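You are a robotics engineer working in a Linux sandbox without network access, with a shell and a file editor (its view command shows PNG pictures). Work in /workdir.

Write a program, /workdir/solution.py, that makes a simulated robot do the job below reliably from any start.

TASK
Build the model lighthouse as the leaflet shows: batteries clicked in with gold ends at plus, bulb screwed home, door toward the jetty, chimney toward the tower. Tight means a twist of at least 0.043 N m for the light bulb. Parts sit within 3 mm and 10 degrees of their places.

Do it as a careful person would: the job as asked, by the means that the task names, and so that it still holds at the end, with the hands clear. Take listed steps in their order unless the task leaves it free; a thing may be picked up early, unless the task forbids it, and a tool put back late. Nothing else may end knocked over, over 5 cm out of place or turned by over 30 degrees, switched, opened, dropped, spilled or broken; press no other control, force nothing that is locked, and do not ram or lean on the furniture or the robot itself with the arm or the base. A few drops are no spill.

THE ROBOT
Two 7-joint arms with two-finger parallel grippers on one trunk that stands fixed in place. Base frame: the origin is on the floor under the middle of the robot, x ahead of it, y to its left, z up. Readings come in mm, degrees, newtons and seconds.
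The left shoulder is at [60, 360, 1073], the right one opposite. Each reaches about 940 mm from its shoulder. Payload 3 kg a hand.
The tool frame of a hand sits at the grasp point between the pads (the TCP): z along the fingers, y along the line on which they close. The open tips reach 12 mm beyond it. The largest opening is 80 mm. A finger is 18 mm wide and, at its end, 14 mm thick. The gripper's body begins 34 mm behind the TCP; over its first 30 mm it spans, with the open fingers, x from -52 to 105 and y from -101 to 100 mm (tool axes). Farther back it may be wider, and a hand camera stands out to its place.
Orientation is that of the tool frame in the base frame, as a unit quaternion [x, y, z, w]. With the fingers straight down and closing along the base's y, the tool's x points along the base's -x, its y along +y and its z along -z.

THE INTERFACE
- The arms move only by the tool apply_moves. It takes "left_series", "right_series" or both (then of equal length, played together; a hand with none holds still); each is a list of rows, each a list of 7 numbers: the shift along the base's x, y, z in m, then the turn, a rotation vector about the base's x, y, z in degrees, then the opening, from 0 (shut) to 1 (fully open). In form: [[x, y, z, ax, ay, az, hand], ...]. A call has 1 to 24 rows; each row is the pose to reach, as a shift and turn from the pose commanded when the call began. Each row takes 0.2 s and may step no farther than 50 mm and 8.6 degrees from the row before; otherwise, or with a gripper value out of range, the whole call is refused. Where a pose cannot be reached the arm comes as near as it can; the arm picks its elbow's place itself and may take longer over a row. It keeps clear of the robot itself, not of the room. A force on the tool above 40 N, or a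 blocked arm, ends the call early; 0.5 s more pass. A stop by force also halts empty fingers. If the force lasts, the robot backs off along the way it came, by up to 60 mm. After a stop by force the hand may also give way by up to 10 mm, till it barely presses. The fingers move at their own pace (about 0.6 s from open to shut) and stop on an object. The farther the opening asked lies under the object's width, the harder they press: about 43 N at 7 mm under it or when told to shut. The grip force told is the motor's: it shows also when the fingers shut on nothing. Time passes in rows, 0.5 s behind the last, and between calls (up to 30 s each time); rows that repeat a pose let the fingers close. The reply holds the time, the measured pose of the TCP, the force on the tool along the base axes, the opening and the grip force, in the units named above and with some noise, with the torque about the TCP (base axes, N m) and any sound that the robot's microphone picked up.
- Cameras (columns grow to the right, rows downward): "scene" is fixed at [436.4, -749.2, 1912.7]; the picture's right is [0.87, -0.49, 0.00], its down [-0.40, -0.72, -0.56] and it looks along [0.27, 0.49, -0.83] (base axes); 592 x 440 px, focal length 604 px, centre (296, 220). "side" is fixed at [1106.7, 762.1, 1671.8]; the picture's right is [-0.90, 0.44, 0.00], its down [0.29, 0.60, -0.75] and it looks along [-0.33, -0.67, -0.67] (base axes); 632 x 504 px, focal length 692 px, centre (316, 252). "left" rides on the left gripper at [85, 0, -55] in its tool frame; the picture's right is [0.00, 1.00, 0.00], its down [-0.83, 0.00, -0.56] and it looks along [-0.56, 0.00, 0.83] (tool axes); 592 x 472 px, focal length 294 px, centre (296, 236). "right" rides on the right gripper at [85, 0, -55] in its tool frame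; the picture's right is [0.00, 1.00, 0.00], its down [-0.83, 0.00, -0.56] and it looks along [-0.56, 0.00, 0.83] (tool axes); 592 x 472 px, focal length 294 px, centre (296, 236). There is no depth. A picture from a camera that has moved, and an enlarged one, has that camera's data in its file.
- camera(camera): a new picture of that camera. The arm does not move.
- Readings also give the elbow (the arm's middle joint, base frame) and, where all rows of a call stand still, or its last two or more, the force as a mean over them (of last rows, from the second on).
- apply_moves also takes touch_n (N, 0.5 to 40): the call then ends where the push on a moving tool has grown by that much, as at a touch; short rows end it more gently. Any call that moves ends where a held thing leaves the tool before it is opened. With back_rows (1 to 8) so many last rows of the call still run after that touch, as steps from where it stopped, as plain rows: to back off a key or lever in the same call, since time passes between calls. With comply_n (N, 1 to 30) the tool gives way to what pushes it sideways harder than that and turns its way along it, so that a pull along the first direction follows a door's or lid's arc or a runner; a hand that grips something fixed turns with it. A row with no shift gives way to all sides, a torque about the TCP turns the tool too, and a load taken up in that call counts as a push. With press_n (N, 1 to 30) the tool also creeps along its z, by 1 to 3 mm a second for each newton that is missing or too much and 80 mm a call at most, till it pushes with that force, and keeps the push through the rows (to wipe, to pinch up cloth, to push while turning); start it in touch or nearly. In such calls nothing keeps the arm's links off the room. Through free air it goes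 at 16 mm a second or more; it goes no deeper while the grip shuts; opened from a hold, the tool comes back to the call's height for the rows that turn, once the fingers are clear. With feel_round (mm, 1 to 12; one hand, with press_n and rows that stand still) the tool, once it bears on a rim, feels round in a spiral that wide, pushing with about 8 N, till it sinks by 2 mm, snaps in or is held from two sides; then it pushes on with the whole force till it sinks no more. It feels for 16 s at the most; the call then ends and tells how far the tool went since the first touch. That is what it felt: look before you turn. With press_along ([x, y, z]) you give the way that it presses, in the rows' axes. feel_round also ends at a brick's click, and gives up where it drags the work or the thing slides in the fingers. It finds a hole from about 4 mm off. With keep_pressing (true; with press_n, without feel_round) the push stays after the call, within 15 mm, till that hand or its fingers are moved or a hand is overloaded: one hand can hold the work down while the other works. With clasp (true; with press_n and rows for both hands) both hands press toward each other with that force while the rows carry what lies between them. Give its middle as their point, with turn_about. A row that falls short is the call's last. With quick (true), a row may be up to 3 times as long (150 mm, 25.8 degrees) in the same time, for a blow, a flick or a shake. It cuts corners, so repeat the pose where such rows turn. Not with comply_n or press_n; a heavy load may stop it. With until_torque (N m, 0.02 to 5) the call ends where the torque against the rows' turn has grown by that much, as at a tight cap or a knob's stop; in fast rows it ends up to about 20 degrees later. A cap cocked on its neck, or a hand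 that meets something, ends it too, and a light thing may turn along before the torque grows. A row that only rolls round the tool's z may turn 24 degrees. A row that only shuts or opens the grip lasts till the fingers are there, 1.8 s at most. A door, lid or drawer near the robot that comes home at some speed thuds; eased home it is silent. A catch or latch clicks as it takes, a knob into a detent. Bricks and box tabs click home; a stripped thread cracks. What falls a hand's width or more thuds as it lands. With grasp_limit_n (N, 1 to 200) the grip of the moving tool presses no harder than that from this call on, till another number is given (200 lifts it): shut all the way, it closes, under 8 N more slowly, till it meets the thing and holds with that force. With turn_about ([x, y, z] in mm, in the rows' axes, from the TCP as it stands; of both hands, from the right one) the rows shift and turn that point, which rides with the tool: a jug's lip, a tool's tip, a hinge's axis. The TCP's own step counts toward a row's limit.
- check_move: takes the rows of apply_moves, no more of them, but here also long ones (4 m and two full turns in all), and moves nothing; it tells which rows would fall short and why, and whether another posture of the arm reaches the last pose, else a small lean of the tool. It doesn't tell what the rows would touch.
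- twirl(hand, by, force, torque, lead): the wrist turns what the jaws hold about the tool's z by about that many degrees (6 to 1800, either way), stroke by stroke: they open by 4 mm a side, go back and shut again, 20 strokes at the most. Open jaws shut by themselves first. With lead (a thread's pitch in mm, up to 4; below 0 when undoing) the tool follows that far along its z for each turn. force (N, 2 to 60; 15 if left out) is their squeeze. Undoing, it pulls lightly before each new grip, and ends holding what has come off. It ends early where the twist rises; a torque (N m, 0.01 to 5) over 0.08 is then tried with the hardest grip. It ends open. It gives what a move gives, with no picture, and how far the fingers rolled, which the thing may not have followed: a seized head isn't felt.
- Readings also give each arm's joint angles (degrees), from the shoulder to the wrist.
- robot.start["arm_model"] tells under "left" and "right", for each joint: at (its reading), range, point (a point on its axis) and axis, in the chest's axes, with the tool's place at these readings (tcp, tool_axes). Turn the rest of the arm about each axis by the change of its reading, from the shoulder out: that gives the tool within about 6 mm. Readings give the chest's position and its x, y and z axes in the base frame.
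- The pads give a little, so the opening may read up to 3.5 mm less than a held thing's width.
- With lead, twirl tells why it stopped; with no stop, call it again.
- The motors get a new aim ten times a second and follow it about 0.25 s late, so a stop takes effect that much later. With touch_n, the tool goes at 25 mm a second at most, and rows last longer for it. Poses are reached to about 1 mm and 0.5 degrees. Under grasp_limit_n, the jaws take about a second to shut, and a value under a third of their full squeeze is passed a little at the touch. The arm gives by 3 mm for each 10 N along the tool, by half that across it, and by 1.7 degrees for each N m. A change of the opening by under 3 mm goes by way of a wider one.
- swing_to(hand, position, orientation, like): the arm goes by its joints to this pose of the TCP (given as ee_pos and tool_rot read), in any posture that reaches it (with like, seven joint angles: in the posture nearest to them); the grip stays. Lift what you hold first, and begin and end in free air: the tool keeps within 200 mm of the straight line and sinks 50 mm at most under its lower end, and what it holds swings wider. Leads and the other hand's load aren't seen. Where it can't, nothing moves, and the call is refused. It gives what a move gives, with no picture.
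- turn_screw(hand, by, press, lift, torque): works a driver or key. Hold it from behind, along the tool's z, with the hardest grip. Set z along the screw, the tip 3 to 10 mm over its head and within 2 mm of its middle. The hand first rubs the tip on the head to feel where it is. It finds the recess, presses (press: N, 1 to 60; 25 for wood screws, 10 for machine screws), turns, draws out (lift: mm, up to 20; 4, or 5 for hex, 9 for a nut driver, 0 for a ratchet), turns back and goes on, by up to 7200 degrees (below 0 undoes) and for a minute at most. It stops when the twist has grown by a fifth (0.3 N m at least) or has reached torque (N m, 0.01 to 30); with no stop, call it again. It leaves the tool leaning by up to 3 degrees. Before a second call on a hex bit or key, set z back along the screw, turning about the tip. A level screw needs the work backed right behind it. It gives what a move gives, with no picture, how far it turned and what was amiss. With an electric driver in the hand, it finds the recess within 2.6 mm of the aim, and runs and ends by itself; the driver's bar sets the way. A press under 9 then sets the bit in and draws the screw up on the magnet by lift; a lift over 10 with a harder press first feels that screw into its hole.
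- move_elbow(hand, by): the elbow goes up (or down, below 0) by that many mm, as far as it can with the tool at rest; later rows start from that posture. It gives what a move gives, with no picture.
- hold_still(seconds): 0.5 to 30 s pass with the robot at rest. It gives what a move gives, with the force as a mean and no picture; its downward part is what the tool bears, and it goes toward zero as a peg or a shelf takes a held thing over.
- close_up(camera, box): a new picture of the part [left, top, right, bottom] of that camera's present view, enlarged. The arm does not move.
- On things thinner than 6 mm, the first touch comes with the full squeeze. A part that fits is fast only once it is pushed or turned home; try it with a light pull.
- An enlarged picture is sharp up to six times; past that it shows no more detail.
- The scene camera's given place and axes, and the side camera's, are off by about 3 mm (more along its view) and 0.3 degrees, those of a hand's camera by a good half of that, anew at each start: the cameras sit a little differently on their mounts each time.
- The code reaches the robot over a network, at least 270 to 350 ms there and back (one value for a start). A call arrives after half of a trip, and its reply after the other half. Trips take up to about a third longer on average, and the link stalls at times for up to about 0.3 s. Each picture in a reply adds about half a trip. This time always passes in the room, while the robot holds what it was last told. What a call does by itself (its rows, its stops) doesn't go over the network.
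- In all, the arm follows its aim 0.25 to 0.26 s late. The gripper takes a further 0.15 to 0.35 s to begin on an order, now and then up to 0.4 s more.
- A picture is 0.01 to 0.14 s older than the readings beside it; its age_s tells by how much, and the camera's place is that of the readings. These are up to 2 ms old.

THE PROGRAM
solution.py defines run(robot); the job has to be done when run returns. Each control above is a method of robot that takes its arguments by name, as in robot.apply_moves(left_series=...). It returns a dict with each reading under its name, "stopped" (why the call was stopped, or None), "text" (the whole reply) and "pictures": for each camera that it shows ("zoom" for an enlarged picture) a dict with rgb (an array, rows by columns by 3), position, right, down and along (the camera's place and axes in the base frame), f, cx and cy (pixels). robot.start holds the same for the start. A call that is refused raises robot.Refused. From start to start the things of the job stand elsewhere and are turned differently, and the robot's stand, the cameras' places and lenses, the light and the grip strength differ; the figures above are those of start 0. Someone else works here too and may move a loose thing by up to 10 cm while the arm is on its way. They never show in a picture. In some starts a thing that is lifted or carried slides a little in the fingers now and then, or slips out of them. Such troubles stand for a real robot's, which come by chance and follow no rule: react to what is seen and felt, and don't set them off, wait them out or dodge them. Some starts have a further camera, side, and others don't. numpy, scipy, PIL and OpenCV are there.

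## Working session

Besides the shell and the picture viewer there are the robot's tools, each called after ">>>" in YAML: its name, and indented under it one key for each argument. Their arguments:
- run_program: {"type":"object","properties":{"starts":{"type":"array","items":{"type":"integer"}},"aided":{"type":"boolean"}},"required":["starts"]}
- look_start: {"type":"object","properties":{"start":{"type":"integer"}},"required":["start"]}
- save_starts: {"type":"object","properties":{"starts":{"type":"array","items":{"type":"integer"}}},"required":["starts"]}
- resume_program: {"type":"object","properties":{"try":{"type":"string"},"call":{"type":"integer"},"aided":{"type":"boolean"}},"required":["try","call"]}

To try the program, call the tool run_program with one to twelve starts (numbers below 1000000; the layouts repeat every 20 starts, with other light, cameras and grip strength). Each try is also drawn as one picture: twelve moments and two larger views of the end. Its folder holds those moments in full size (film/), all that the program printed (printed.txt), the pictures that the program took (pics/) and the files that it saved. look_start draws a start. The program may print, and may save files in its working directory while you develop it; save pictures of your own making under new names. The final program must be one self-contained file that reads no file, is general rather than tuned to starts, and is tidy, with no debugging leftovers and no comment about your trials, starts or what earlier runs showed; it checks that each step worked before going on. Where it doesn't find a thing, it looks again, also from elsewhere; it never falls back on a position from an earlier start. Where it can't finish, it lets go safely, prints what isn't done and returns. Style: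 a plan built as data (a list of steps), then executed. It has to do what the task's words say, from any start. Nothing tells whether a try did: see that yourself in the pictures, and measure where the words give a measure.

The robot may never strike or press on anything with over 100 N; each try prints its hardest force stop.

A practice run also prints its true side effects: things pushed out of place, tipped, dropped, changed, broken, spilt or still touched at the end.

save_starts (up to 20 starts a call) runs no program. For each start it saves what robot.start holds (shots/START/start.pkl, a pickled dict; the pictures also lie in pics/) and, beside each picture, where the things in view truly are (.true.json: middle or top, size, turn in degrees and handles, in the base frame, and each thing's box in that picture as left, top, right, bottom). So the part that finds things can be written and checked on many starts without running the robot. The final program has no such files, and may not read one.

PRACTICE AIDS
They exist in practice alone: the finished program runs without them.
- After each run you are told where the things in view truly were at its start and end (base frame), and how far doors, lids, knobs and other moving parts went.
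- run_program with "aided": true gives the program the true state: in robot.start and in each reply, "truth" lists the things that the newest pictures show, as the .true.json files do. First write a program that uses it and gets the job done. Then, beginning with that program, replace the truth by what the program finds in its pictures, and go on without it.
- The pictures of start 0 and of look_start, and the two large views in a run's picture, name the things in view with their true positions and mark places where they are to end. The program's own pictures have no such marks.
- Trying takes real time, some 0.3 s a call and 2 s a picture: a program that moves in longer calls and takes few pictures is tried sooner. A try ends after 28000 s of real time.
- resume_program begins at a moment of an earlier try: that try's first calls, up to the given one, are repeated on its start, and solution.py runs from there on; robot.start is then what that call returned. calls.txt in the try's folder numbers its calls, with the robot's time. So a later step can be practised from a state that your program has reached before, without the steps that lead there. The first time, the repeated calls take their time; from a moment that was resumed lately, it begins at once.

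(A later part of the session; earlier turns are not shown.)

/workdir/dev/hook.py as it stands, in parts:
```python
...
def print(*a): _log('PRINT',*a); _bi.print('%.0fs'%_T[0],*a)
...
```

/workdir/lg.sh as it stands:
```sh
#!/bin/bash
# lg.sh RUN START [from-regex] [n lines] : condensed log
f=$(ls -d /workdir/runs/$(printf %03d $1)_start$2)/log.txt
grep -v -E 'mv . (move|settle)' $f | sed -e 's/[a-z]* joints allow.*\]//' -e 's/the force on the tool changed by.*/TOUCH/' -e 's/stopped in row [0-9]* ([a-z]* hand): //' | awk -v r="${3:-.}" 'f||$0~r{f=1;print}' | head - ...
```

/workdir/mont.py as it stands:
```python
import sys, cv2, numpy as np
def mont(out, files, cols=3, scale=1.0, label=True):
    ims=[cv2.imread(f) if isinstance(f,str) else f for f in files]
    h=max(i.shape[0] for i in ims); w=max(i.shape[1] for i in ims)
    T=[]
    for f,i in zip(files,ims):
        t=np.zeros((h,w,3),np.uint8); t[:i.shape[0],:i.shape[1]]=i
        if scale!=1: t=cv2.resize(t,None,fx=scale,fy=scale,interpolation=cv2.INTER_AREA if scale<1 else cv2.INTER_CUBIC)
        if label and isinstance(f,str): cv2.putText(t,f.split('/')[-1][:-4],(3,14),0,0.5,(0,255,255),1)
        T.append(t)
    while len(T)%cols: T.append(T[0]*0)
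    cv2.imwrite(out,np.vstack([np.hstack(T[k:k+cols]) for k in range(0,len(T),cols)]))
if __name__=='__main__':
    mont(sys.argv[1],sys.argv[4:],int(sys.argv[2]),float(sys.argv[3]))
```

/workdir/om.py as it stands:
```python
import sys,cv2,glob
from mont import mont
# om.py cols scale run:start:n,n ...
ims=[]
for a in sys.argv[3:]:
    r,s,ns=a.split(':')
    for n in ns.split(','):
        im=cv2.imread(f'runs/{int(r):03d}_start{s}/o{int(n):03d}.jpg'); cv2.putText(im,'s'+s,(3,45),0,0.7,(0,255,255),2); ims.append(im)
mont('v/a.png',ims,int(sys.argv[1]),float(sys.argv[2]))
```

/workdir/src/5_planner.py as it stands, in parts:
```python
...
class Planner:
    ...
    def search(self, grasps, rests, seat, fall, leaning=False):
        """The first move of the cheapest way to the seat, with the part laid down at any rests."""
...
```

```bash
cd /workdir; grep -h "twirl" runs/02[2-7]_start*/log.txt | sed -E 's/ F \[.*J \[[^]]*\]//; s/[a-z]* joints allow.*\]//' | cut -c1-220; ls runs/027_start2/film; ls runs/027_start2/pics | tail -n +1 | awk 'NR%40==0' | head -20
```

```text
1011/447     mv r twirl<<genexpr><screw_in<try_step [760.3 -68.1 919.8 -81.5  -0.5  -0.6] F [-0.3, 0.5, 0.1] w 28.0 fingers rolled: 1050.0 strokes: 7
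1033/448     mv r twirl<<genexpr><screw_in<try_step [760.7 -67.7 919.5  76.8   0.4   0.9] F [0.2, -0.5, -1.3] w 28.0 fingers rolled: 12.0 strokes: 2 stopped: the twist at the wrist rose to the torque asked for
778/333     mv r twirl<<genexpr><screw_in<try_step [760.6 -68.4 919.8 -91.5  -1.1   0.1] F [-0.2, 0.1, -0.5] w 27.8 fingers rolled: 1060.0 strokes: 7
799/334     mv r twirl<<genexpr><screw_in<try_step [760.5 -69.4 919.8  72.1   0.7  -0.2] F [0.5, -0.2, -0.4] w 27.8 fingers rolled: 2.0 strokes: 2 stopped: the twist at the wrist rose to the torque asked for
740/320     mv r twirl<<genexpr><screw_in<try_step [759.9 -69.5 920.7 -90.   -0.6  -0.2] F [0.2, 0.1, 0.1] w 27.9 fingers rolled: 1060.0 strokes: 7
761/321     mv r twirl<<genexpr><screw_in<try_step [759.8 -69.5 920.9  73.2   0.6   0.3] F [0.1, 0.3, 0.7] w 28.2 fingers rolled: 2.0 strokes: 2 stopped: the twist at the wrist rose to the torque asked for
811/358     mv r twirl<<genexpr><screw_in<try_step [760.2 -67.3 921.4 -91.9  -0.5  -0.2] F [-0.6, 0.4, 0.3] w 28.1 fingers rolled: 1060.0 strokes: 7
832/359     mv r twirl<<genexpr><screw_in<try_step [759.8 -67.2 921.5  72.9   0.3   0.2] F [-0.5, 0.6, 0.3] w 28.1 fingers rolled: 2.0 strokes: 2 stopped: the twist at the wrist rose to the torque asked for
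801/361     mv r twirl<<genexpr><screw_in<try_step [760.  -68.  920.5 -82.    0.6   0.4] F [0.4, 0.5, 0.3] w 28.1 fingers rolled: 1050.0 strokes: 7
822/362     mv r twirl<<genexpr><screw_in<try_step [760.3 -68.2 920.5  73.   -0.3  -0.4] F [-0.2, 0.1, 0.1] w 28.1 fingers rolled: 12.0 strokes: 2 stopped: the twist at the wrist rose to the torque asked for
1072/459     mv r twirl<<genexpr><screw_in<try_step [ 760.4  -68.6  920.  -101.2   -0.4   -0.1] F [0.6, -0.1, 0.6] w 27.9 fingers rolled: 1070.0 strokes: 7
1094/460     mv r twirl<<genexpr><screw_in<try_step [760.3 -68.3 919.8  70.6   0.3   0.5] F [0.3, 0.6, 0.7] w 27.9 fingers rolled: 2.0 strokes: 2 stopped: the twist at the wrist rose to the torque asked for
1312/544     mv r twirl<<genexpr><screw_in<try_step [759.6 -67.7 921.4 -92.6  -0.4  -0.3] fingers rolled: 1060.0 strokes: 7
1334/545     mv r twirl<<genexpr><screw_in<try_step [759.5 -68.3 921.5  60.7   0.2   0.3] fingers rolled: 18.0 strokes: 2 stopped: the twist at the wrist rose to the torque asked for
1279/566     mv r twirl<<genexpr><screw_in<try_step [760.2 -68.6 923.  -91.2  -0.5  -0.2] fingers rolled: 1060.0 strokes: 7
1300/567     mv r twirl<<genexpr><screw_in<try_step [760.4 -68.8 922.9  74.9   0.3   0. ] fingers rolled: 2.0 strokes: 2 stopped: the twist at the wrist rose to the torque asked for
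922/404     mv r twirl<<genexpr><screw_in<try_step [759.6 -68.6 923.9 -91.1  -0.2  -0.7] fingers rolled: 1060.0 strokes: 7
943/405     mv r twirl<<genexpr><screw_in<try_step [759.6 -68.4 924.1  72.4   0.4   0.3] fingers rolled: 2.0 strokes: 2 stopped: the twist at the wrist rose to the torque asked for
00_0s.png
01_65s.png
02_108s.png
03_181s.png
04_285s.png
05_403s.png
06_618s.png
07_812s.png
08_1008s.png
09_1279s.png
10_1503s.png
11_1767s.png
048_zoom.png
101_zoom.png
190_zoom.png
230_right.png
272_zoom.png
371_zoom.png
435_zoom.png
529_zoom.png
599_zoom.png
690_zoom.png
742_left.png
```

```bash
cd /workdir; ls runs/027_start2/pics | grep -E '^(5[3-7][0-9])_' | tr '\n' ' '; python3 - <<'EOF'
import cv2,numpy as np
d='runs/027_start2/'
a=[cv2.imread(d+'film/'+f) for f in('08_1008s.png','09_1279s.png','10_1503s.png')]
print(a[0].shape)
crop=[cv2.resize(x[150:330,230:400],None,fx=2.5,fy=2.5,interpolation=cv2.INTER_CUBIC) for x in a]
cv2.imwrite('v/a.png',np.hstack(crop))
EOF
```

```text
531_zoom.json 531_zoom.png 535_zoom.json 535_zoom.png 545_zoom.json 545_zoom.png 551_right.json 551_right.png 552_zoom.json 552_zoom.png 553_zoom.json 553_zoom.png 554_zoom.json 554_zoom.png 555_zoom.json 555_zoom.png 556_zoom.json 556_zoom.png 559_zoom.json 559_zoom.png 567_zoom.json 567_zoom.png 571_zoom.json 571_zoom.png 578_zoom.json 578_zoom.png (400, 640, 3)
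```

```bash
cd /workdir; python3 - <<'EOF'
import cv2,numpy as np
d='runs/027_start2/pics/'
ims=[cv2.imread(d+f) for f in('535_zoom.png','551_right.png','559_zoom.png','571_zoom.png','578_zoom.png')]
ims=[cv2.resize(x,(500,400)) for x in ims]+[np.zeros((400,500,3),np.uint8)]
cv2.imwrite('v/a.png',np.vstack([np.hstack(ims[:3]),np.hstack(ims[3:])]))
EOF
ls runs/027_start2/pics | grep -c true; ls runs/027_start2/pics | grep -E '^(5[89][0-9])_.*png' | tr '\n' ' '
```

```text
0
581_zoom.png 585_zoom.png 594_zoom.png 596_right.png 597_zoom.png 598_zoom.png 599_zoom.png 
```

View /workdir/v/a.png

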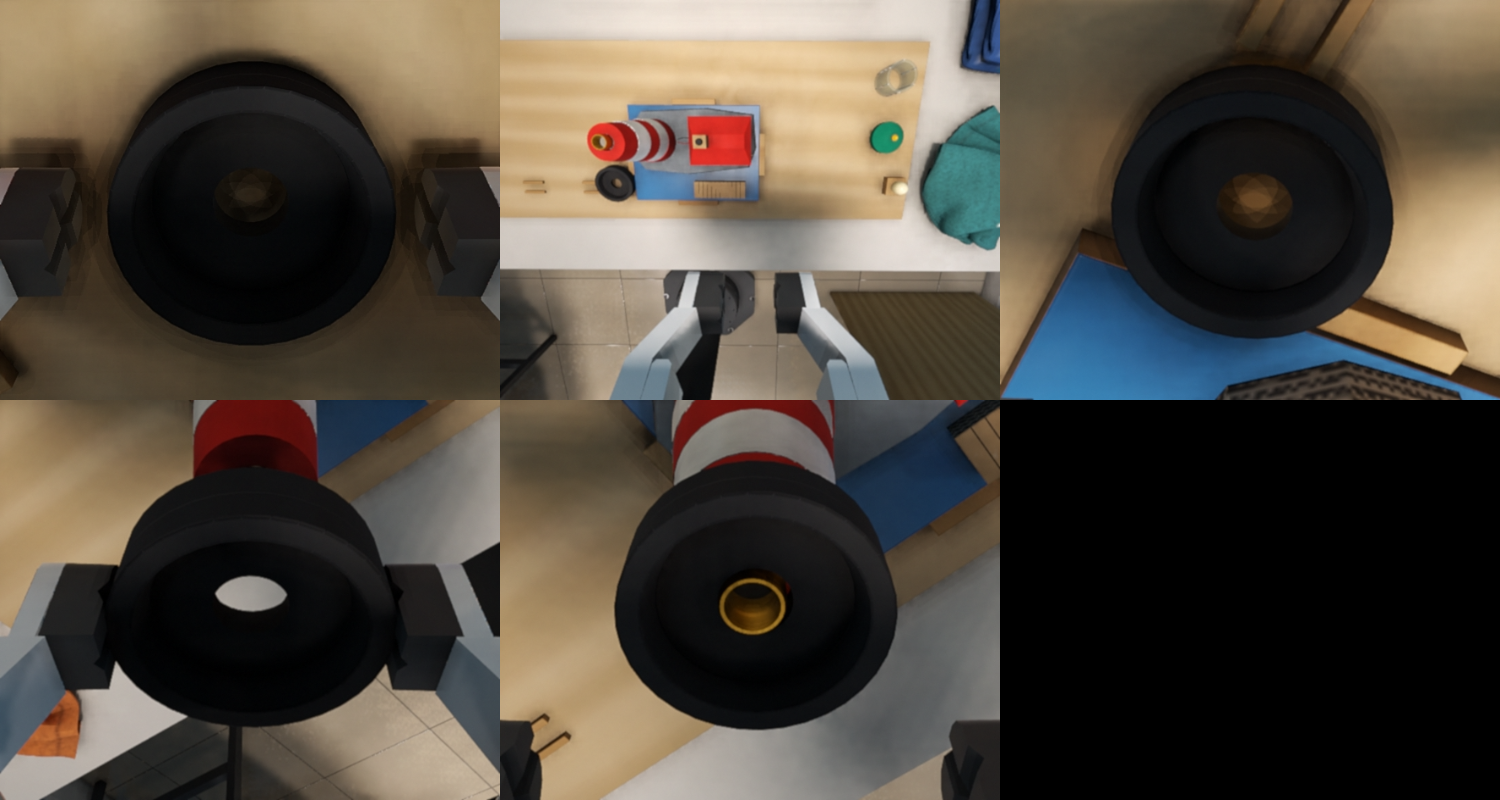

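```bash
cd /workdir; ls runs/027_start2/pics | grep -E '^(6[0-4][0-9])_.*png' | tr '\n' ' '; python3 - <<'EOF'
import cv2,numpy as np,glob
d='runs/027_start2/pics/'
fs=sorted(glob.glob(d+'6[0-4]*.png'))[:5]
ims=[cv2.imread(f) for f in [d+'596_right.png']+fs]
ims=[cv2.resize(x,(500,400)) for x in ims]
cv2.imwrite('v/a.png',np.vstack([np.hstack(ims[:3]),np.hstack(ims[3:])]))
EOF
```

```text
601_zoom.png 610_zoom.png 614_zoom.png 626_zoom.png 628_zoom.png 636_zoom.png 641_zoom.png 647_zoom.png 649_zoom.png 
```

View /workdir/v/a.png

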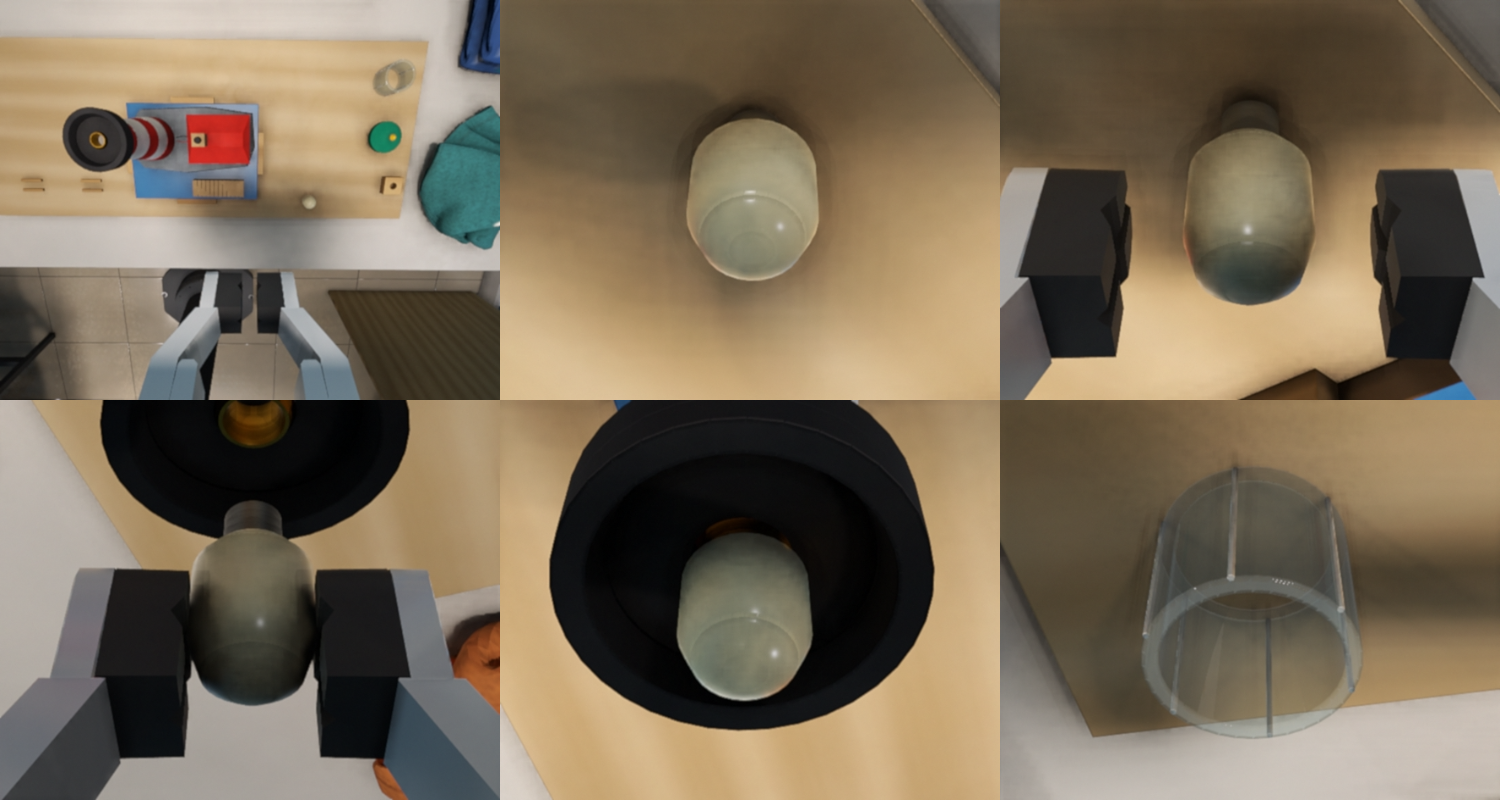

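```bash
cd /workdir; grep -n "LOC .* chimney" runs/027_start1/log.txt | head -5 | cut -c1-170; echo; ./lg.sh 27 1 'PLAN gallery' 400 | grep -v "LOC .* identify\|mv . park\|mv . lift\|TRUE [^g]" | head -50 | cut -c1-175
```

```text
55:83/44   LOC 16 identify chimney q0.41 c1.00 [ 686.5 -355.4  748.1] d [-0.3 -0.9  0. ] [-0.  -0.  -2.4] 0.1s
56:83/44   LOC 17 identify chimney q0.49 c1.00 [ 687.  -355.7  748.3] d [-0.1 -1.   0.2] [-0.8 -1.3 -1.2] 0.1s
66:113/53   LOC 24 identify chimney q0.22 c1.00 [757.3  57.5 748.1] d [ 0.7 -0.8  0. ] [ 0.   0.  -0.2] 0.1s
67:113/53   LOC 25 identify chimney q0.23 c1.00 [757.4  57.6 748.5] d [ 0.9 -0.8  0.4] [ 0.4  0.1 -0.2] 0.1s
68:113/54   LOC 26 identify chimney q0.27 c0.40 [664.8 208.  748.1] d [  0.2 -10.2  -0. ] [-0.   0.  -1.8] 0.1s

719/334 PLAN gallery left 6 cost 18.4 rise 0.0 [ 859.8   29.4  771.5 -210.     0.    33. ] [ 755.2  136.9  771.5 -110.2    0.    33. ] relay
725/336   LOC 127 grip gallery q0.90 c1.00 [850.1   7.7 748.1] d [-0.7  0.5  0. ] [-0.  0. -0.] 0.2s
733/340     mv l grip<_c [ 859.1   29.6  772.  -209.9    0.1   33. ] F [0.3, -0.1, 0.0] w 18.2 J [8, 79, 26, 51, -34, 22, -176]
733/341   LOC 128 grip gallery q0.89 c1.00 [850.3   7.8 748.1] d [ 0.2  0.  -0. ] [ 0.  0. -0.] 0.2s
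735/342     mv l set_opening<grip<_c [ 859.5   29.7  772.5 -210.2    0.    33. ] F [1.3, 0.0, 2.1] w 4.5 J [8, 79, 26, 51, -34, 22, -176]
745/345   TRUE gallery [776.0, 127.0, 768.0] -6.0 9
745/345   LOC 129 check_hold gallery q0.50 c0.95 [777.3 128.8 767. ] d [3.7 0.  0.5] [-0.1  1.6  0. ] 0.1s
745/345   LOC 130 check_hold gallery q0.25 c0.83 [769.  106.3 789. ] d [0.1 0.  1. ] [ 0.  -0.1  0. ] 0.1s
745/345   LOC 131 check_hold gallery q0.27 c0.86 [776.3 125.9 778.1] d [-18.8  -0.   -2.6] [-0.   8.4 -0. ] 0.1s
745/345   LOC 132 check_hold gallery q0.43 c1.00 [774.7 121.8 761.6] d [-11.5  -0.1 -14.5] [-0.   1.3  0. ] 0.1s
745/345   LOC 133 check_hold gallery q0.61 c1.00 [774.9 122.3 759.9] d [ -7.6  -0.1 -11.6] [-0.   1.3 -0. ] 0.1s
745/345   LOC 134 check_hold gallery q0.56 c1.00 [775.5 124.1 757.2] d [ -3.9  -0.1 -11.1] [0.  0.8 0. ] 0.1s
745/345   LOC 135 check_hold gallery q0.50 c1.00 [776.  125.4 756.5] d [  0.7  -0.1 -10.1] [-0. -1. -0.] 0.1s
745/345   LOC 136 check_hold gallery q0.58 c1.00 [776.6 126.9 758.1] d [ 5.7 -0.1 -8.4] [-0.   0.8 -0. ] 0.1s
745/345   LOC 137 check_hold gallery q0.47 c1.00 [777.2 128.7 757.4] d [  8.9  -0.1 -10.6] [ 0.  -7.3 -0. ] 0.1s
745/345   LOC 138 check_hold gallery q0.36 c0.95 [779.  133.2 769.2] d [10.2 -0.  -1.9] [ 0.  -3.9 -0. ] 0.1s
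745/345   LOC 139 check_hold gallery q0.27 c0.79 [784.3 147.3 774.2] d [ 0.1 -0.  -1.6] [ 0.  -0.5 -0. ] 0.1s
745/345   LOC 140 check_hold gallery q0.36 c0.85 [786.6 153.2 779.5] d [-2.3  0.  -3.2] [-0.  11.6  0. ] 0.1s
745/345   LOC 141 check_hold gallery q0.33 c0.75 [787.2 154.9 785. ] d [-3.1  0.  -2.3] [ 0.  -2.7 -0.1] 0.2s
745/345   LOC 142 check_hold gallery q0.35 c0.78 [786.1 151.9 792.7] d [ 0.3 -0.  -1.3] [-0.   0.7  0. ] 0.2s
745/345 PRINT gallery, attempt 1: it doesn't sit in the fingers as it was taken
749/346     mv l holds<free_hands<build<run [ 755.4  137.6  791.  -110.6   -0.2   33. ] F [-0.3, -0.3, -0.3] w 3.3 J [36, 58, -16, 76, -24, 54, -69]
762/349     mv l set_down<free_hands [ 859.9   26.   792.9 -236.8  -10.7   56. ] F [0.0, 0.1, 0.2] w 3.3 J [-11, 99, 65, 54, -66, 8, -209]
764/350     mv l set_opening<let_go<set_down [ 859.9   26.   793.  -236.8  -10.7   56. ] F [-1.0, 0.3, 0.1] w 13.3 J [-11, 99, 65, 54, -66, 8, -209]
766/352   TRUE gallery [854.0, 8.0, 755.0] -127.0 0
766/352   LOC 143 set_down gallery q0.98 c1.00 [854.1   8.5 748.1] d [4.  0.8 0. ] [-0.  0. -0.] 0.1s
769/353 PLAN gallery left 6 cost 17.7 rise 0.0 [ 863.1   30.7  771.5 -210.     0.    33. ] [ 755.2  136.9  771.5 -110.2    0.    33. ] relay
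785/358   LOC 144 grip gallery q0.85 c1.00 [854.3   8.4 748.1] d [ 0.1 -0.2  0. ] [-0.  0.  0.] 0.1s
790/360     mv l grip<_c [ 864.7   30.6  772.6 -210.     0.2   33. ] F [-0.3, 0.2, 0.7] w 18.3 J [4, 84, 36, 46, -47, 27, -173]
790/361   LOC 145 grip gallery q0.86 c1.00 [854.2   8.5 748.1] d [-0.1  0.1  0. ] [-0.  0. -0.] 0.1s
792/362     mv l set_opening<grip<_c [ 864.2   30.7  773.1 -210.    -0.1   32.8] F [0.5, 0.4, 2.4] w 4.3 J [4, 84, 36, 46, -47, 27, -173]
800/364   TRUE gallery [776.0, 129.0, 770.0] -33.0 11
800/364   LOC 146 check_hold gallery q0.52 c1.00 [777.6 129.5 767.1] d [ 2.2  0.  -0. ] [-0.   0.5 -0. ] 0.1s
800/364   LOC 147 check_hold gallery q0.25 c0.85 [772.6 115.7 783.8] d [-10.7   0.   -6.3] [ 0.  -4.1 -0. ] 0.1s
800/364   LOC 148 check_hold gallery q0.26 c0.86 [775.4 123.4 775.1] d [-17.3  -0.   -7.5] [0.  5.1 0. ] 0.1s
800/364   LOC 149 check_hold gallery q0.40 c0.95 [774.4 120.6 766.3] d [-11.3  -0.  -11.1] [ 0.  -0.1  0. ] 0.1s
800/364   LOC 150 check_hold gallery q0.57 c1.00 [775.6 124.3 760.7] d [-10.6  -0.1 -11.8] [-0.   1.7 -0. ] 0.1s
800/364   LOC 151 check_hold gallery q0.53 c1.00 [776.3 125.9 758. ] d [ -6.8  -0.  -11.2] [-0.   0.6 -0. ] 0.1s
800/364   LOC 152 check_hold gallery q0.52 c1.00 [776.7 127.2 757.2] d [ -2.   -0.1 -10.2] [-0.  -0.8 -0. ] 0.1s
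800/364   LOC 153 check_hold gallery q0.55 c1.00 [777.3 128.8 758.8] d [ 3.  -0.  -8.4] [-0.   1.1  0. ] 0.1s
800/364   LOC 154 check_hold gallery q0.49 c1.00 [777.9 130.4 758.4] d [  6.6  -0.1 -10.1] [-0.  -7.1 -0. ] 0.1s
800/364   LOC 155 check_hold gallery q0.35 c0.83 [782.2 142.1 771.7] d [ 0.8 -0.  -0.1] [ 0.  -0.6 -0. ] 0.1s
800/364   LOC 156 check_hold gallery q0.32 c0.83 [783.9 146.6 774.8] d [ 0.7 -0.  -1.5] [ 0.  -0.6 -0. ] 0.1s
800/364   LOC 157 check_hold gallery q0.34 c0.83 [785.2 150.1 781.5] d [ 0.5 -0.  -0.6] [-0.   1.3  0. ] 0.1s
800/364   LOC 158 check_hold gallery q0.42 c0.88 [787.  154.9 785.8] d [-2.8 -0.  -2.2] [ 0.  -1.7 -0. ] 0.1s
800/364   LOC 159 check_hold gallery q0.35 c0.62 [787.7 156.9 790.9] d [-4.8  0.  -2.9] [ 0.  -7.3 -0. ] 0.1s
800/364 PRINT gallery, attempt 2: it doesn't sit in the fingers as it was taken
804/365     mv l holds<free_hands<build<run [ 755.2  137.2  792.2 -110.2   -0.2   33. ] F [0.2, -0.8, 0.1] w 3.9 J [22, 57, 3, 74, -42, 60, -61]
817/368     mv l set_down<free_hands [ 862.8   29.   791.  -236.5  -11.    55.6] F [1.5, 1.0, 2.7] w 3.2 J [-10, 99, 64, 53, -65, 8, -209]
818/369     mv l set_opening<let_go<set_down [ 863.2   28.5  790.4 -236.5  -11.    55.6] F [0.3, 0.4, -0.1] w 13.8 J [-10, 99, 65, 53, -65, 8, -209]
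```

```bash
cd /workdir; ./lg.sh 27 3 'DROPPED lantern' 400 | grep -v "mv . park\|mv . lift\|TRUE [^l]" | head -36 | cut -c1-175; echo;  ./lg.sh 27 1 'DROPPED lantern' 400 | grep -v "mv . park\|mv . lift\|TRUE [^l]" | head -24 | cut -c1-175
```

```text
980/419 DROPPED lantern [ 869.5 -214.5  776.4]
980/419 PRINT lantern, attempt 1: dropped on purpose
981/420     mv r holds<free_hands<build<run [ 868.7 -214.2  804.3  160.1    0.4   15.2] F [0.6, 0.0, -0.1] w 0.8 J [1, 68, 18, 55, -33, 48, -134]
983/421     mv r set_opening<free_hands<build [ 868.7 -214.2  804.3  160.1    0.4   15.2] F [0.3, -0.3, 0.2] w 7.9 J [1, 68, 18, 55, -33, 48, -134]
989/424   TRUE lantern [864.0, -251.0, 765.0] -60.0 0
989/424   LOC 129 find_again lantern q0.37 c1.00 [759.8 -68.2 901.4] d [ 0.1 -0.2 -0.6] [0.2 0.1 0. ] 0.2s
989/424   LOC 130 find_again lantern q0.53 c1.00 [768.7 -71.1 899.8] d [ 9.8 -5.2 -2.4] [7.4 2.8 0. ] 0.2s
993/427   LOC 131 identify dome q0.92 c1.00 [ 765.2 -392.   747.7] d [-0.1 -2.2  0. ] [-0.  0. -0.] 0.2s
993/428   LOC 132 identify lantern q0.00 c1.00 [757.3  18.2 747.7] d [0. 0. 0.] [0. 0. 0.] 0.0s
993/428   LOC 133 identify lantern q0.00 c1.00 [757.3  18.2 747.7] d [0. 0. 0.] [0. 0. 0.] 0.0s
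993/428   LOC 134 identify lantern q0.61 c1.00 [718.    4.5 766.7] d [ 1.6  0.3 -0. ] [-0.   0.  -3.6] 0.2s
993/428   LOC 135 identify lantern q0.54 c1.00 [717.2   4.1 766.4] d [0.6 0.7 0.4] [ 0.4 -2.5 -0.8] 0.2s
993/428   LOC 136 identify lantern q0.00 c1.00 [786.3 -51.8 775.7] d [0. 0. 0.] [0. 0. 0.] 0.1s
993/428   LOC 137 identify lantern q0.00 c1.00 [786.3 -51.8 775.7] d [0. 0. 0.] [0. 0. 0.] 0.1s
993/428   LOC 138 identify lantern q0.00 c1.00 [782.6 -54.8 790.7] d [0. 0. 0.] [0. 0. 0.] 0.1s
993/428   LOC 139 identify lantern q0.00 c1.00 [782.6 -54.8 790.7] d [0. 0. 0.] [0. 0. 0.] 0.1s
993/428   LOC 140 identify lantern q0.00 c1.00 [757.3  16.2 747.7] d [0. 0. 0.] [0. 0. 0.] 0.0s
993/428   LOC 141 identify lantern q0.00 c1.00 [757.3  16.2 747.7] d [0. 0. 0.] [0. 0. 0.] 0.0s
993/428   LOC 142 identify lantern q0.20 c1.00 [803.3 -44.1 756.7] d [ 0.  -0.3 -0. ] [-0.  0. -0.] 0.2s
993/428   LOC 143 identify lantern q0.23 c1.00 [802.1 -44.2 756.1] d [-1.7 -0.6 -0.6] [ 1.  -1.7  0. ] 0.2s
993/428   LOC 144 identify lantern q0.19 c1.00 [800.3 -51.3 771.7] d [-1.   0.5  0. ] [0. 0. 0.] 0.2s
993/428   LOC 145 identify lantern q0.29 c1.00 [800.8 -51.4 771.8] d [-0.9  0.2  0.1] [ 0.8 -1.1 -0. ] 0.2s
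993/428   LOC 146 identify lantern q0.85 c1.00 [718.6   4.3 766. ] d [ 0.6  0.  -0.2] [ 0.2 -1.6  1. ] 0.2s
993/428   LOC 147 identify lantern q0.96 c1.00 [719.2   3.6 767.2] d [ 1.1 -1.3 -1.7] [ 0.6 -3.9 -0.9] 0.2s
993/428   LOC 148 identify lantern q0.00 c1.00 [718.6   4.2 774.9] d [0. 0. 0.] [0. 0. 0.] 0.1s
993/428   LOC 149 identify lantern q0.92 c1.00 [720.9   4.9 774.9] d [ 2.3  0.3 -0.2] [ 0.5 -1.6  0.9] 0.2s
993/428   LOC 150 identify lantern q0.90 c1.00 [718.9   4.6 771. ] d [ 0.9 -0.1 -0.4] [-0.   0.2 -0.4] 0.2s
993/428   LOC 151 identify lantern q1.00 c1.00 [720.    2.4 765.3] d [ 1.8 -2.3 -2.3] [-0.   4.  -1.8] 0.2s
993/428   LOC 152 identify lantern q0.82 c1.00 [720.3   3.1 765.2] d [ 2. -2. -2.] [-0.3  4.8 -0.7] 0.2s
993/428 PRINT lantern, attempt 2: no hand can take it from where it lies to its seat
1006/431   LOC 153 find_again lantern q0.34 c1.00 [759.8 -68.2 901.6] d [ 0.1 -0.2 -0.3] [0.3 0.1 0. ] 0.2s
1006/431   LOC 154 find_again lantern q0.53 c1.00 [768.8 -71.3 899.8] d [ 9.9 -5.3 -2.3] [7.3 2.9 0. ] 0.2s
1010/434   LOC 155 identify dome q0.93 c1.00 [ 765.2 -391.8  747.7] d [-0.8 -1.4  0. ] [-0.  0. -0.] 0.2s
1010/435   LOC 156 identify lantern q0.75 c1.00 [ 863.6 -250.8  747.7] d [ 1.5 -0.4  0. ] [-0. -0.  0.] 0.2s
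1010/435   LOC 157 identify lantern q0.76 c1.00 [ 863.6 -250.8  747.7] d [-0.5 -0.4  0. ] [-0. -0.  0.] 0.2s
1010/436   LOC 158 identify lantern q0.00 c1.00 [758.   19.6 747.7] d [0. 0. 0.] [0. 0. 0.] 0.0s

1374/561 DROPPED lantern [ 711.  -268.6  781.2]
1374/561 PRINT lantern, attempt 1: dropped on purpose
1376/562     mv r holds<free_hands<build<run [ 709.3 -268.8  809.2    2.2    0.1   -8.3] F [-0.7, 0.5, 0.2] w 0.8 J [10, 37, -2, 109, 1, 26, 5]
1377/563     mv r set_opening<free_hands<build [ 709.3 -268.8  809.2    2.2    0.1   -8.3] F [-0.1, -0.2, 0.5] w 7.2 J [10, 37, -2, 109, 1, 26, 5]
1383/566   TRUE lantern [718.0, -291.0, 765.0] -68.0 0
1383/566   LOC 370 find_again lantern q0.21 c1.00 [760.2 -68.6 902.3] d [-0.1  0.  -0.1] [-0.  -0.1  0. ] 0.2s
1383/566   LOC 371 find_again lantern q0.29 c1.00 [751.3 -70.2 897. ] d [-9.  -2.5 -5.4] [ 2.9 -0.1  0. ] 0.2s
1389/569   LOC 372 identify dome q0.92 c1.00 [ 764.4 -392.4  748.1] d [-0.2 -1.7  0. ] [-0.  0. -0.] 0.1s
1389/570   LOC 373 identify lantern q0.00 c1.00 [760.6  19.3 748.1] d [0. 0. 0.] [0. 0. 0.] 0.0s
1389/570   LOC 374 identify lantern q0.00 c1.00 [760.6  19.3 748.1] d [0. 0. 0.] [0. 0. 0.] 0.0s
1389/570   LOC 375 identify lantern q1.00 c1.00 [721.3   2.8 767.1] d [1.3 0.8 0. ] [ 0.  -0.   0.6] 0.2s
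1389/570   LOC 376 identify lantern q0.00 c1.00 [817.6 -60.2 791.1] d [0. 0. 0.] [0. 0. 0.] 0.0s
1389/570   LOC 377 identify lantern q0.00 c1.00 [817.6 -60.2 791.1] d [0. 0. 0.] [0. 0. 0.] 0.0s
1389/570   LOC 378 identify lantern q0.55 c1.00 [785.9 -47.7 776.1] d [ 0.  -0.1 -0. ] [-0. -0.  0.] 0.1s
1389/570   LOC 379 identify lantern q0.70 c1.00 [786.3 -47.8 776.1] d [ 0.4 -0.   0. ] [0.  0.1 0.2] 0.1s
1389/570   LOC 380 identify lantern q0.00 c1.00 [760.6  17.3 748.1] d [0. 0. 0.] [0. 0. 0.] 0.0s
1389/570   LOC 381 identify lantern q0.00 c1.00 [760.6  17.3 748.1] d [0. 0. 0.] [0. 0. 0.] 0.0s
1389/570   LOC 382 identify lantern q0.34 c1.00 [801.4 -51.8 772.1] d [-1.2  1.   0. ] [ 0. -0. -0.] 0.2s
1389/570   LOC 383 identify lantern q0.34 c1.00 [801.5 -51.9 772.4] d [-1.3  0.6  0.3] [ 0.7 -0.4 -0. ] 0.1s
1389/570 PRINT lantern, attempt 2: no hand can take it from where it lies to its seat
1401/573   LOC 384 find_again lantern q0.23 c1.00 [760.3 -68.6 902.5] d [0.  0.  0.2] [-0.1  0.  -0. ] 0.2s
1401/573   LOC 385 find_again lantern q0.29 c1.00 [751.3 -70.2 897.3] d [-9.  -2.4 -5.1] [ 2.9  0.1 -0. ] 0.2s
1407/576   LOC 386 identify dome q0.94 c1.00 [ 764.3 -392.3  748.1] d [ 0.5 -2.8  0. ] [-0.  0. -0.] 0.1s
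1407/577   LOC 387 identify lantern q0.00 c1.00 [759.9  20.5 748.1] d [0. 0. 0.] [0. 0. 0.] 0.0s
```

```bash
cd /workdir; awk '/CAL/{f=1} /PLAN/{exit} f' runs/027_start1/log.txt | grep "chimney\|mv . move" | cut -c1-150; grep "identify chimney" runs/027_start1/log.txt | tail -2 | cut -c1-150; python3 om.py 3 0.8 27:1:16,17,103
```

```text
80/31     mv r move<travel [ 700.3 -175.  1019.6   92.7    4.2   11.8] F [-0.3, 0.0, -0.3] w 80.0 J [6, 29, 16, 86, -18, 75, -66]
83/32     mv r move<travel [ 699.8 -199.3 1040.2  180.    -0.3   20.1] F [0.2, -0.5, -0.6] w 80.0 J [-12, 14, 28, 113, -19, 36, -152]
83/44   LOC 16 identify chimney q0.41 c1.00 [ 686.5 -355.4  748.1] d [-0.3 -0.9  0. ] [-0.  -0.  -2.4] 0.1s
83/44   LOC 17 identify chimney q0.49 c1.00 [ 687.  -355.7  748.3] d [-0.1 -1.   0.2] [-0.8 -1.3 -1.2] 0.1s
108/48     mv r move<park [ 450.4 -450.3 1052.9   89.8   -0.2   -0.2] F [0.4, -0.5, -0.7] w 80.0 J [-26, -25, 12, 147, 6, 58, -108]
113/49     mv l move<travel [ 699.9  200.1 1038.6 -180.     0.    19.9] F [0.2, -0.2, 0.9] w 80.1 J [9, 13, 6, 113, -11, 35, -158]
113/53   LOC 24 identify chimney q0.22 c1.00 [757.3  57.5 748.1] d [ 0.7 -0.8  0. ] [ 0.   0.  -0.2] 0.1s
113/53   LOC 25 identify chimney q0.23 c1.00 [757.4  57.6 748.5] d [ 0.9 -0.8  0.4] [ 0.4  0.1 -0.2] 0.1s
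113/54   LOC 26 identify chimney q0.27 c0.40 [664.8 208.  748.1] d [  0.2 -10.2  -0. ] [-0.   0.  -1.8] 0.1s
113/54   LOC 27 identify chimney q0.26 c0.35 [663.8 207.9 748.4] d [ -0.8 -10.2   0.4] [-0.5 -0.2 -1.8] 0.1s
113/55   LOC 28 identify chimney q0.35 c0.28 [839.6  44.  779.1] d [ 1.   4.9 -0. ] [-0.   0.   0.7] 0.1s
113/55   LOC 29 identify chimney q0.37 c0.55 [839.8  39.9 779. ] d [ 1.2  0.8 -0.1] [-0.2  0.7  0.4] 0.1s
113/55   LOC 30 identify chimney q0.47 c1.00 [805.4  -7.6 755.1] d [ 1.2 -0.1  0. ] [ 0.  -0.   0.7] 0.1s
113/55   LOC 31 identify chimney q0.47 c1.00 [805.2  -7.  754.9] d [ 1.1  0.5 -0.1] [ 0.1 -0.4  0.5] 0.1s
113/55   LOC 32 identify chimney q0.50 c0.55 [886.2  33.6 779.1] d [-0.7 -0.8  0. ] [-0.  0.  2.] 0.1s
113/55   LOC 33 identify chimney q0.49 c0.85 [886.6  34.  778.9] d [-0.4 -0.1 -0.1] [0.2 0.1 0.5] 0.1s
113/55   LOC 34 identify chimney q0.25 c0.85 [817.1 -23.  764.1] d [ 1.1  0.5 -0. ] [-0.   0.  -0.2] 0.1s
113/55   LOC 35 identify chimney q0.25 c1.00 [817.1 -23.1 764.1] d [ 1.1  0.4 -0.1] [-0.   0.2 -0.2] 0.1s
113/55   LOC 36 identify chimney q0.46 c1.00 [805.4  -7.5 754.8] d [ 0.   0.1 -0.1] [ 0.1 -0.5  0.1] 0.1s
113/55   LOC 37 identify chimney q0.41 c0.88 [805.3  -7.  757.8] d [-0.1  0.7 -0.6] [-0.8  2.2  1. ] 0.1s
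113/55   LOC 38 identify chimney q0.22 c1.00 [804.4  -7.9 761.4] d [-1.3 -0.1 -0.3] [-0.  -0.5  0.2] 0.1s
113/55   LOC 39 identify chimney q0.21 c1.00 [804.2  -7.6 762.7] d [-1.7 -0.3 -0.2] [ 0.1 -0.3  0.3] 0.1s
113/55   LOC 40 identify chimney q0.24 c1.00 [804.7  -7.1 759.7] d [-0.6  0.4 -0.5] [-0.  -0.3  0.2] 0.1s
113/55   LOC 41 identify chimney q0.23 c1.00 [806.3  -7.2 755.9] d [ 0.6  0.8 -0.5] [-0.3  0.3  0.6] 0.1s
113/55   LOC 42 identify chimney q0.27 c1.00 [806.3  -6.9 755. ] d [ 0.4  0.5 -0.3] [-0.3  0.3  0.4] 0.1s
113/56   LOC 43 identify chimney q0.26 c1.00 [819.8 -29.5 755.1] d [-0.3  2.1 -0. ] [-0.   0.   0.5] 0.1s
113/56   LOC 44 identify chimney q0.29 c1.00 [820.  -30.3 754.1] d [-0.1  1.3 -1.2] [-0.8  0.8  0.3] 0.1s
113/56   LOC 45 identify chimney q0.44 c1.00 [805.3  -7.5 755.1] d [1.2 0.  0. ] [ 0.  -0.   0.6] 0.2s
113/56   LOC 46 identify chimney q0.44 c1.00 [805.2  -7.1 754.9] d [ 1.1  0.4 -0.1] [ 0.1 -0.4  0.5] 0.2s
113/56   LOC 47 identify chimney q0.41 c0.40 [777.8 -22.2 779.1] d [-0.1 -0.2  0. ] [ 0.  -0.   0.5] 0.1s
113/56   LOC 48 identify chimney q0.44 c0.40 [777.9 -22.  779.2] d [-0.1 -0.1  0.1] [ 0.3 -0.3  0.3] 0.1s
113/56   LOC 49 identify chimney q0.24 c1.00 [796.4 -34.8 764.1] d [-2.6 -0.7  0. ] [ 0.  -0.  -0.4] 0.1s
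113/56   LOC 50 identify chimney q0.22 c0.70 [799.  -34.5 764.6] d [ 0.  -0.4  0.5] [ 0.1  0.  -0. ] 0.1s
113/56   LOC 51 identify chimney q0.62 c1.00 [779.8 -34.1 757.1] d [-8.7 -0.3 -0. ] [-0.  -0.  -1.6] 0.1s
113/56   LOC 52 identify chimney q0.44 c0.55 [789.7 -34.9 758.4] d [ 1.  -1.1  1.3] [-0.4 -0.7 -0.1] 0.2s
113/56   LOC 53 identify chimney q0.83 c1.00 [777.8 -34.3 757.1] d [-1.9 -0.2  0. ] [-0.1  0.8 -0.7] 0.1s
113/56   LOC 54 identify chimney q0.50 c0.40 [779.4 -29.9 761.6] d [-0.4  0.1 -0.2] [0.1 0.1 0.5] 0.1s
113/56   LOC 55 identify chimney q0.56 c0.49 [776.4 -32.2 762. ] d [ 0.  -0.2  0.3] [ 0.4 -0.3 -0. ] 0.1s
113/56   LOC 56 identify chimney q0.00 c0.70 [776.3 -36.1 761.7] d [0. 0. 0.] [0. 0. 0.] 0.1s
113/56   LOC 57 identify chimney q0.60 c0.40 [779.3 -38.1 761.7] d [-0.6 -0.1 -0. ] [ 0.  -0.1  0.1] 0.1s
113/56   LOC 58 identify chimney q0.38 c0.40 [782.3 -35.2 760.7] d [-0.6  0.8 -0.9] [0.3 1.9 0.1] 0.1s
113/56   LOC 59 identify chimney q0.39 c0.49 [790.9 -32.2 762.4] d [8.1 0.2 0.9] [-1.8  2.2 -0. ] 0.1s
423/208   LOC 99 identify chimney q0.30 c1.00 [ 692.7 -341.6  755.1] d [ 0.5  0.  -0. ] [ 0.  -0.   0.2] 0.1s
423/208   LOC 100 identify chimney q0.33 c1.00 [ 692.7 -341.7  755. ] d [ 0.5 -0.  -0.2] [ 0.2 -0.1  0.3] 0.1s
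```

View /workdir/v/a.png

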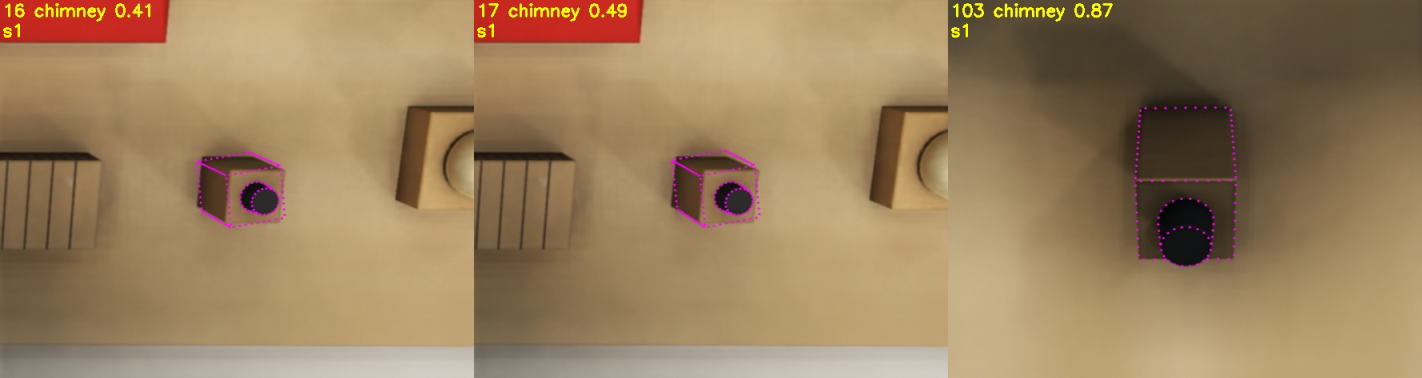

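```bash
cd /workdir; cat > dev/seatstats.py <<'EOF'
import re,sys,glob,collections,numpy as np
R=dict(battery=25,jetty=37,cottage=35,roof=38,chimney=7,gallery=27,bulb=9,lantern=19,dome=22)
S=collections.defaultdict(list)
for r in sys.argv[2:]:
  for f in glob.glob(f'runs/{r}_start*/log.txt'):
    for l in open(f):
        m=re.search(r'LOC (\d+) '+sys.argv[1]+r' (.*?) q([\d.]+)',l)
        if m and float(m[3])>.6:
            a=[np.array([float(x) for x in v.split()]) for v in re.findall(r'\[([-0-9. ]+)\]',l)]
            S[m[2]].append((np.hypot(*a[1][:2]),a[1][2],np.hypot(*a[2][:2]),abs(a[1][2])+R.get(m[2],27)*np.radians(np.hypot(*a[2][:2])),abs(a[2][2])))
for k,v in S.items():
    v=np.array(v); print('%-15s n%3d lateral %.1f z %.1f..%.1f tilt %.1f lift %.1f yaw %.1f'%(k,len(v),v[:,0].max(),v[:,1].min(),v[:,1].max(),*v[:,2:].max(0)))
EOF
python3 dev/seatstats.py try_step 022 023 024 025 026 027
```

```text
battery         n 36 lateral 0.6 z -0.7..1.0 tilt 0.5 lift 1.2 yaw 1.3
jetty           n 17 lateral 0.7 z -0.9..0.5 tilt 1.6 lift 1.7 yaw 0.3
cottage         n 15 lateral 0.6 z -0.9..0.6 tilt 0.4 lift 1.0 yaw 0.5
roof            n 15 lateral 1.0 z -0.9..0.2 tilt 0.2 lift 1.0 yaw 0.4
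chimney         n 15 lateral 0.8 z -0.7..0.7 tilt 0.3 lift 0.7 yaw 0.2
widest drum     n 12 lateral 0.6 z -0.2..0.7 tilt 0.3 lift 0.8 yaw 0.0
wide drum       n 12 lateral 0.6 z -0.3..0.4 tilt 0.2 lift 0.5 yaw 0.0
middling drum   n 12 lateral 0.5 z -0.1..0.6 tilt 0.4 lift 0.8 yaw 0.0
narrow drum     n 12 lateral 0.9 z 0.2..0.6 tilt 0.1 lift 0.6 yaw 0.0
narrowest drum  n 12 lateral 0.9 z -0.2..0.4 tilt 0.3 lift 0.5 yaw 0.0
gallery         n 19 lateral 0.9 z -7.1..0.4 tilt 0.8 lift 7.2 yaw 0.0
bulb            n 10 lateral 1.3 z -1.2..0.5 tilt 0.6 lift 1.2 yaw 0.0
lantern         n  7 lateral 1.3 z -0.6..1.0 tilt 0.9 lift 1.2 yaw 0.0
dome            n  7 lateral 0.7 z -0.8..0.6 tilt 0.6 lift 0.9 yaw 0.0
```

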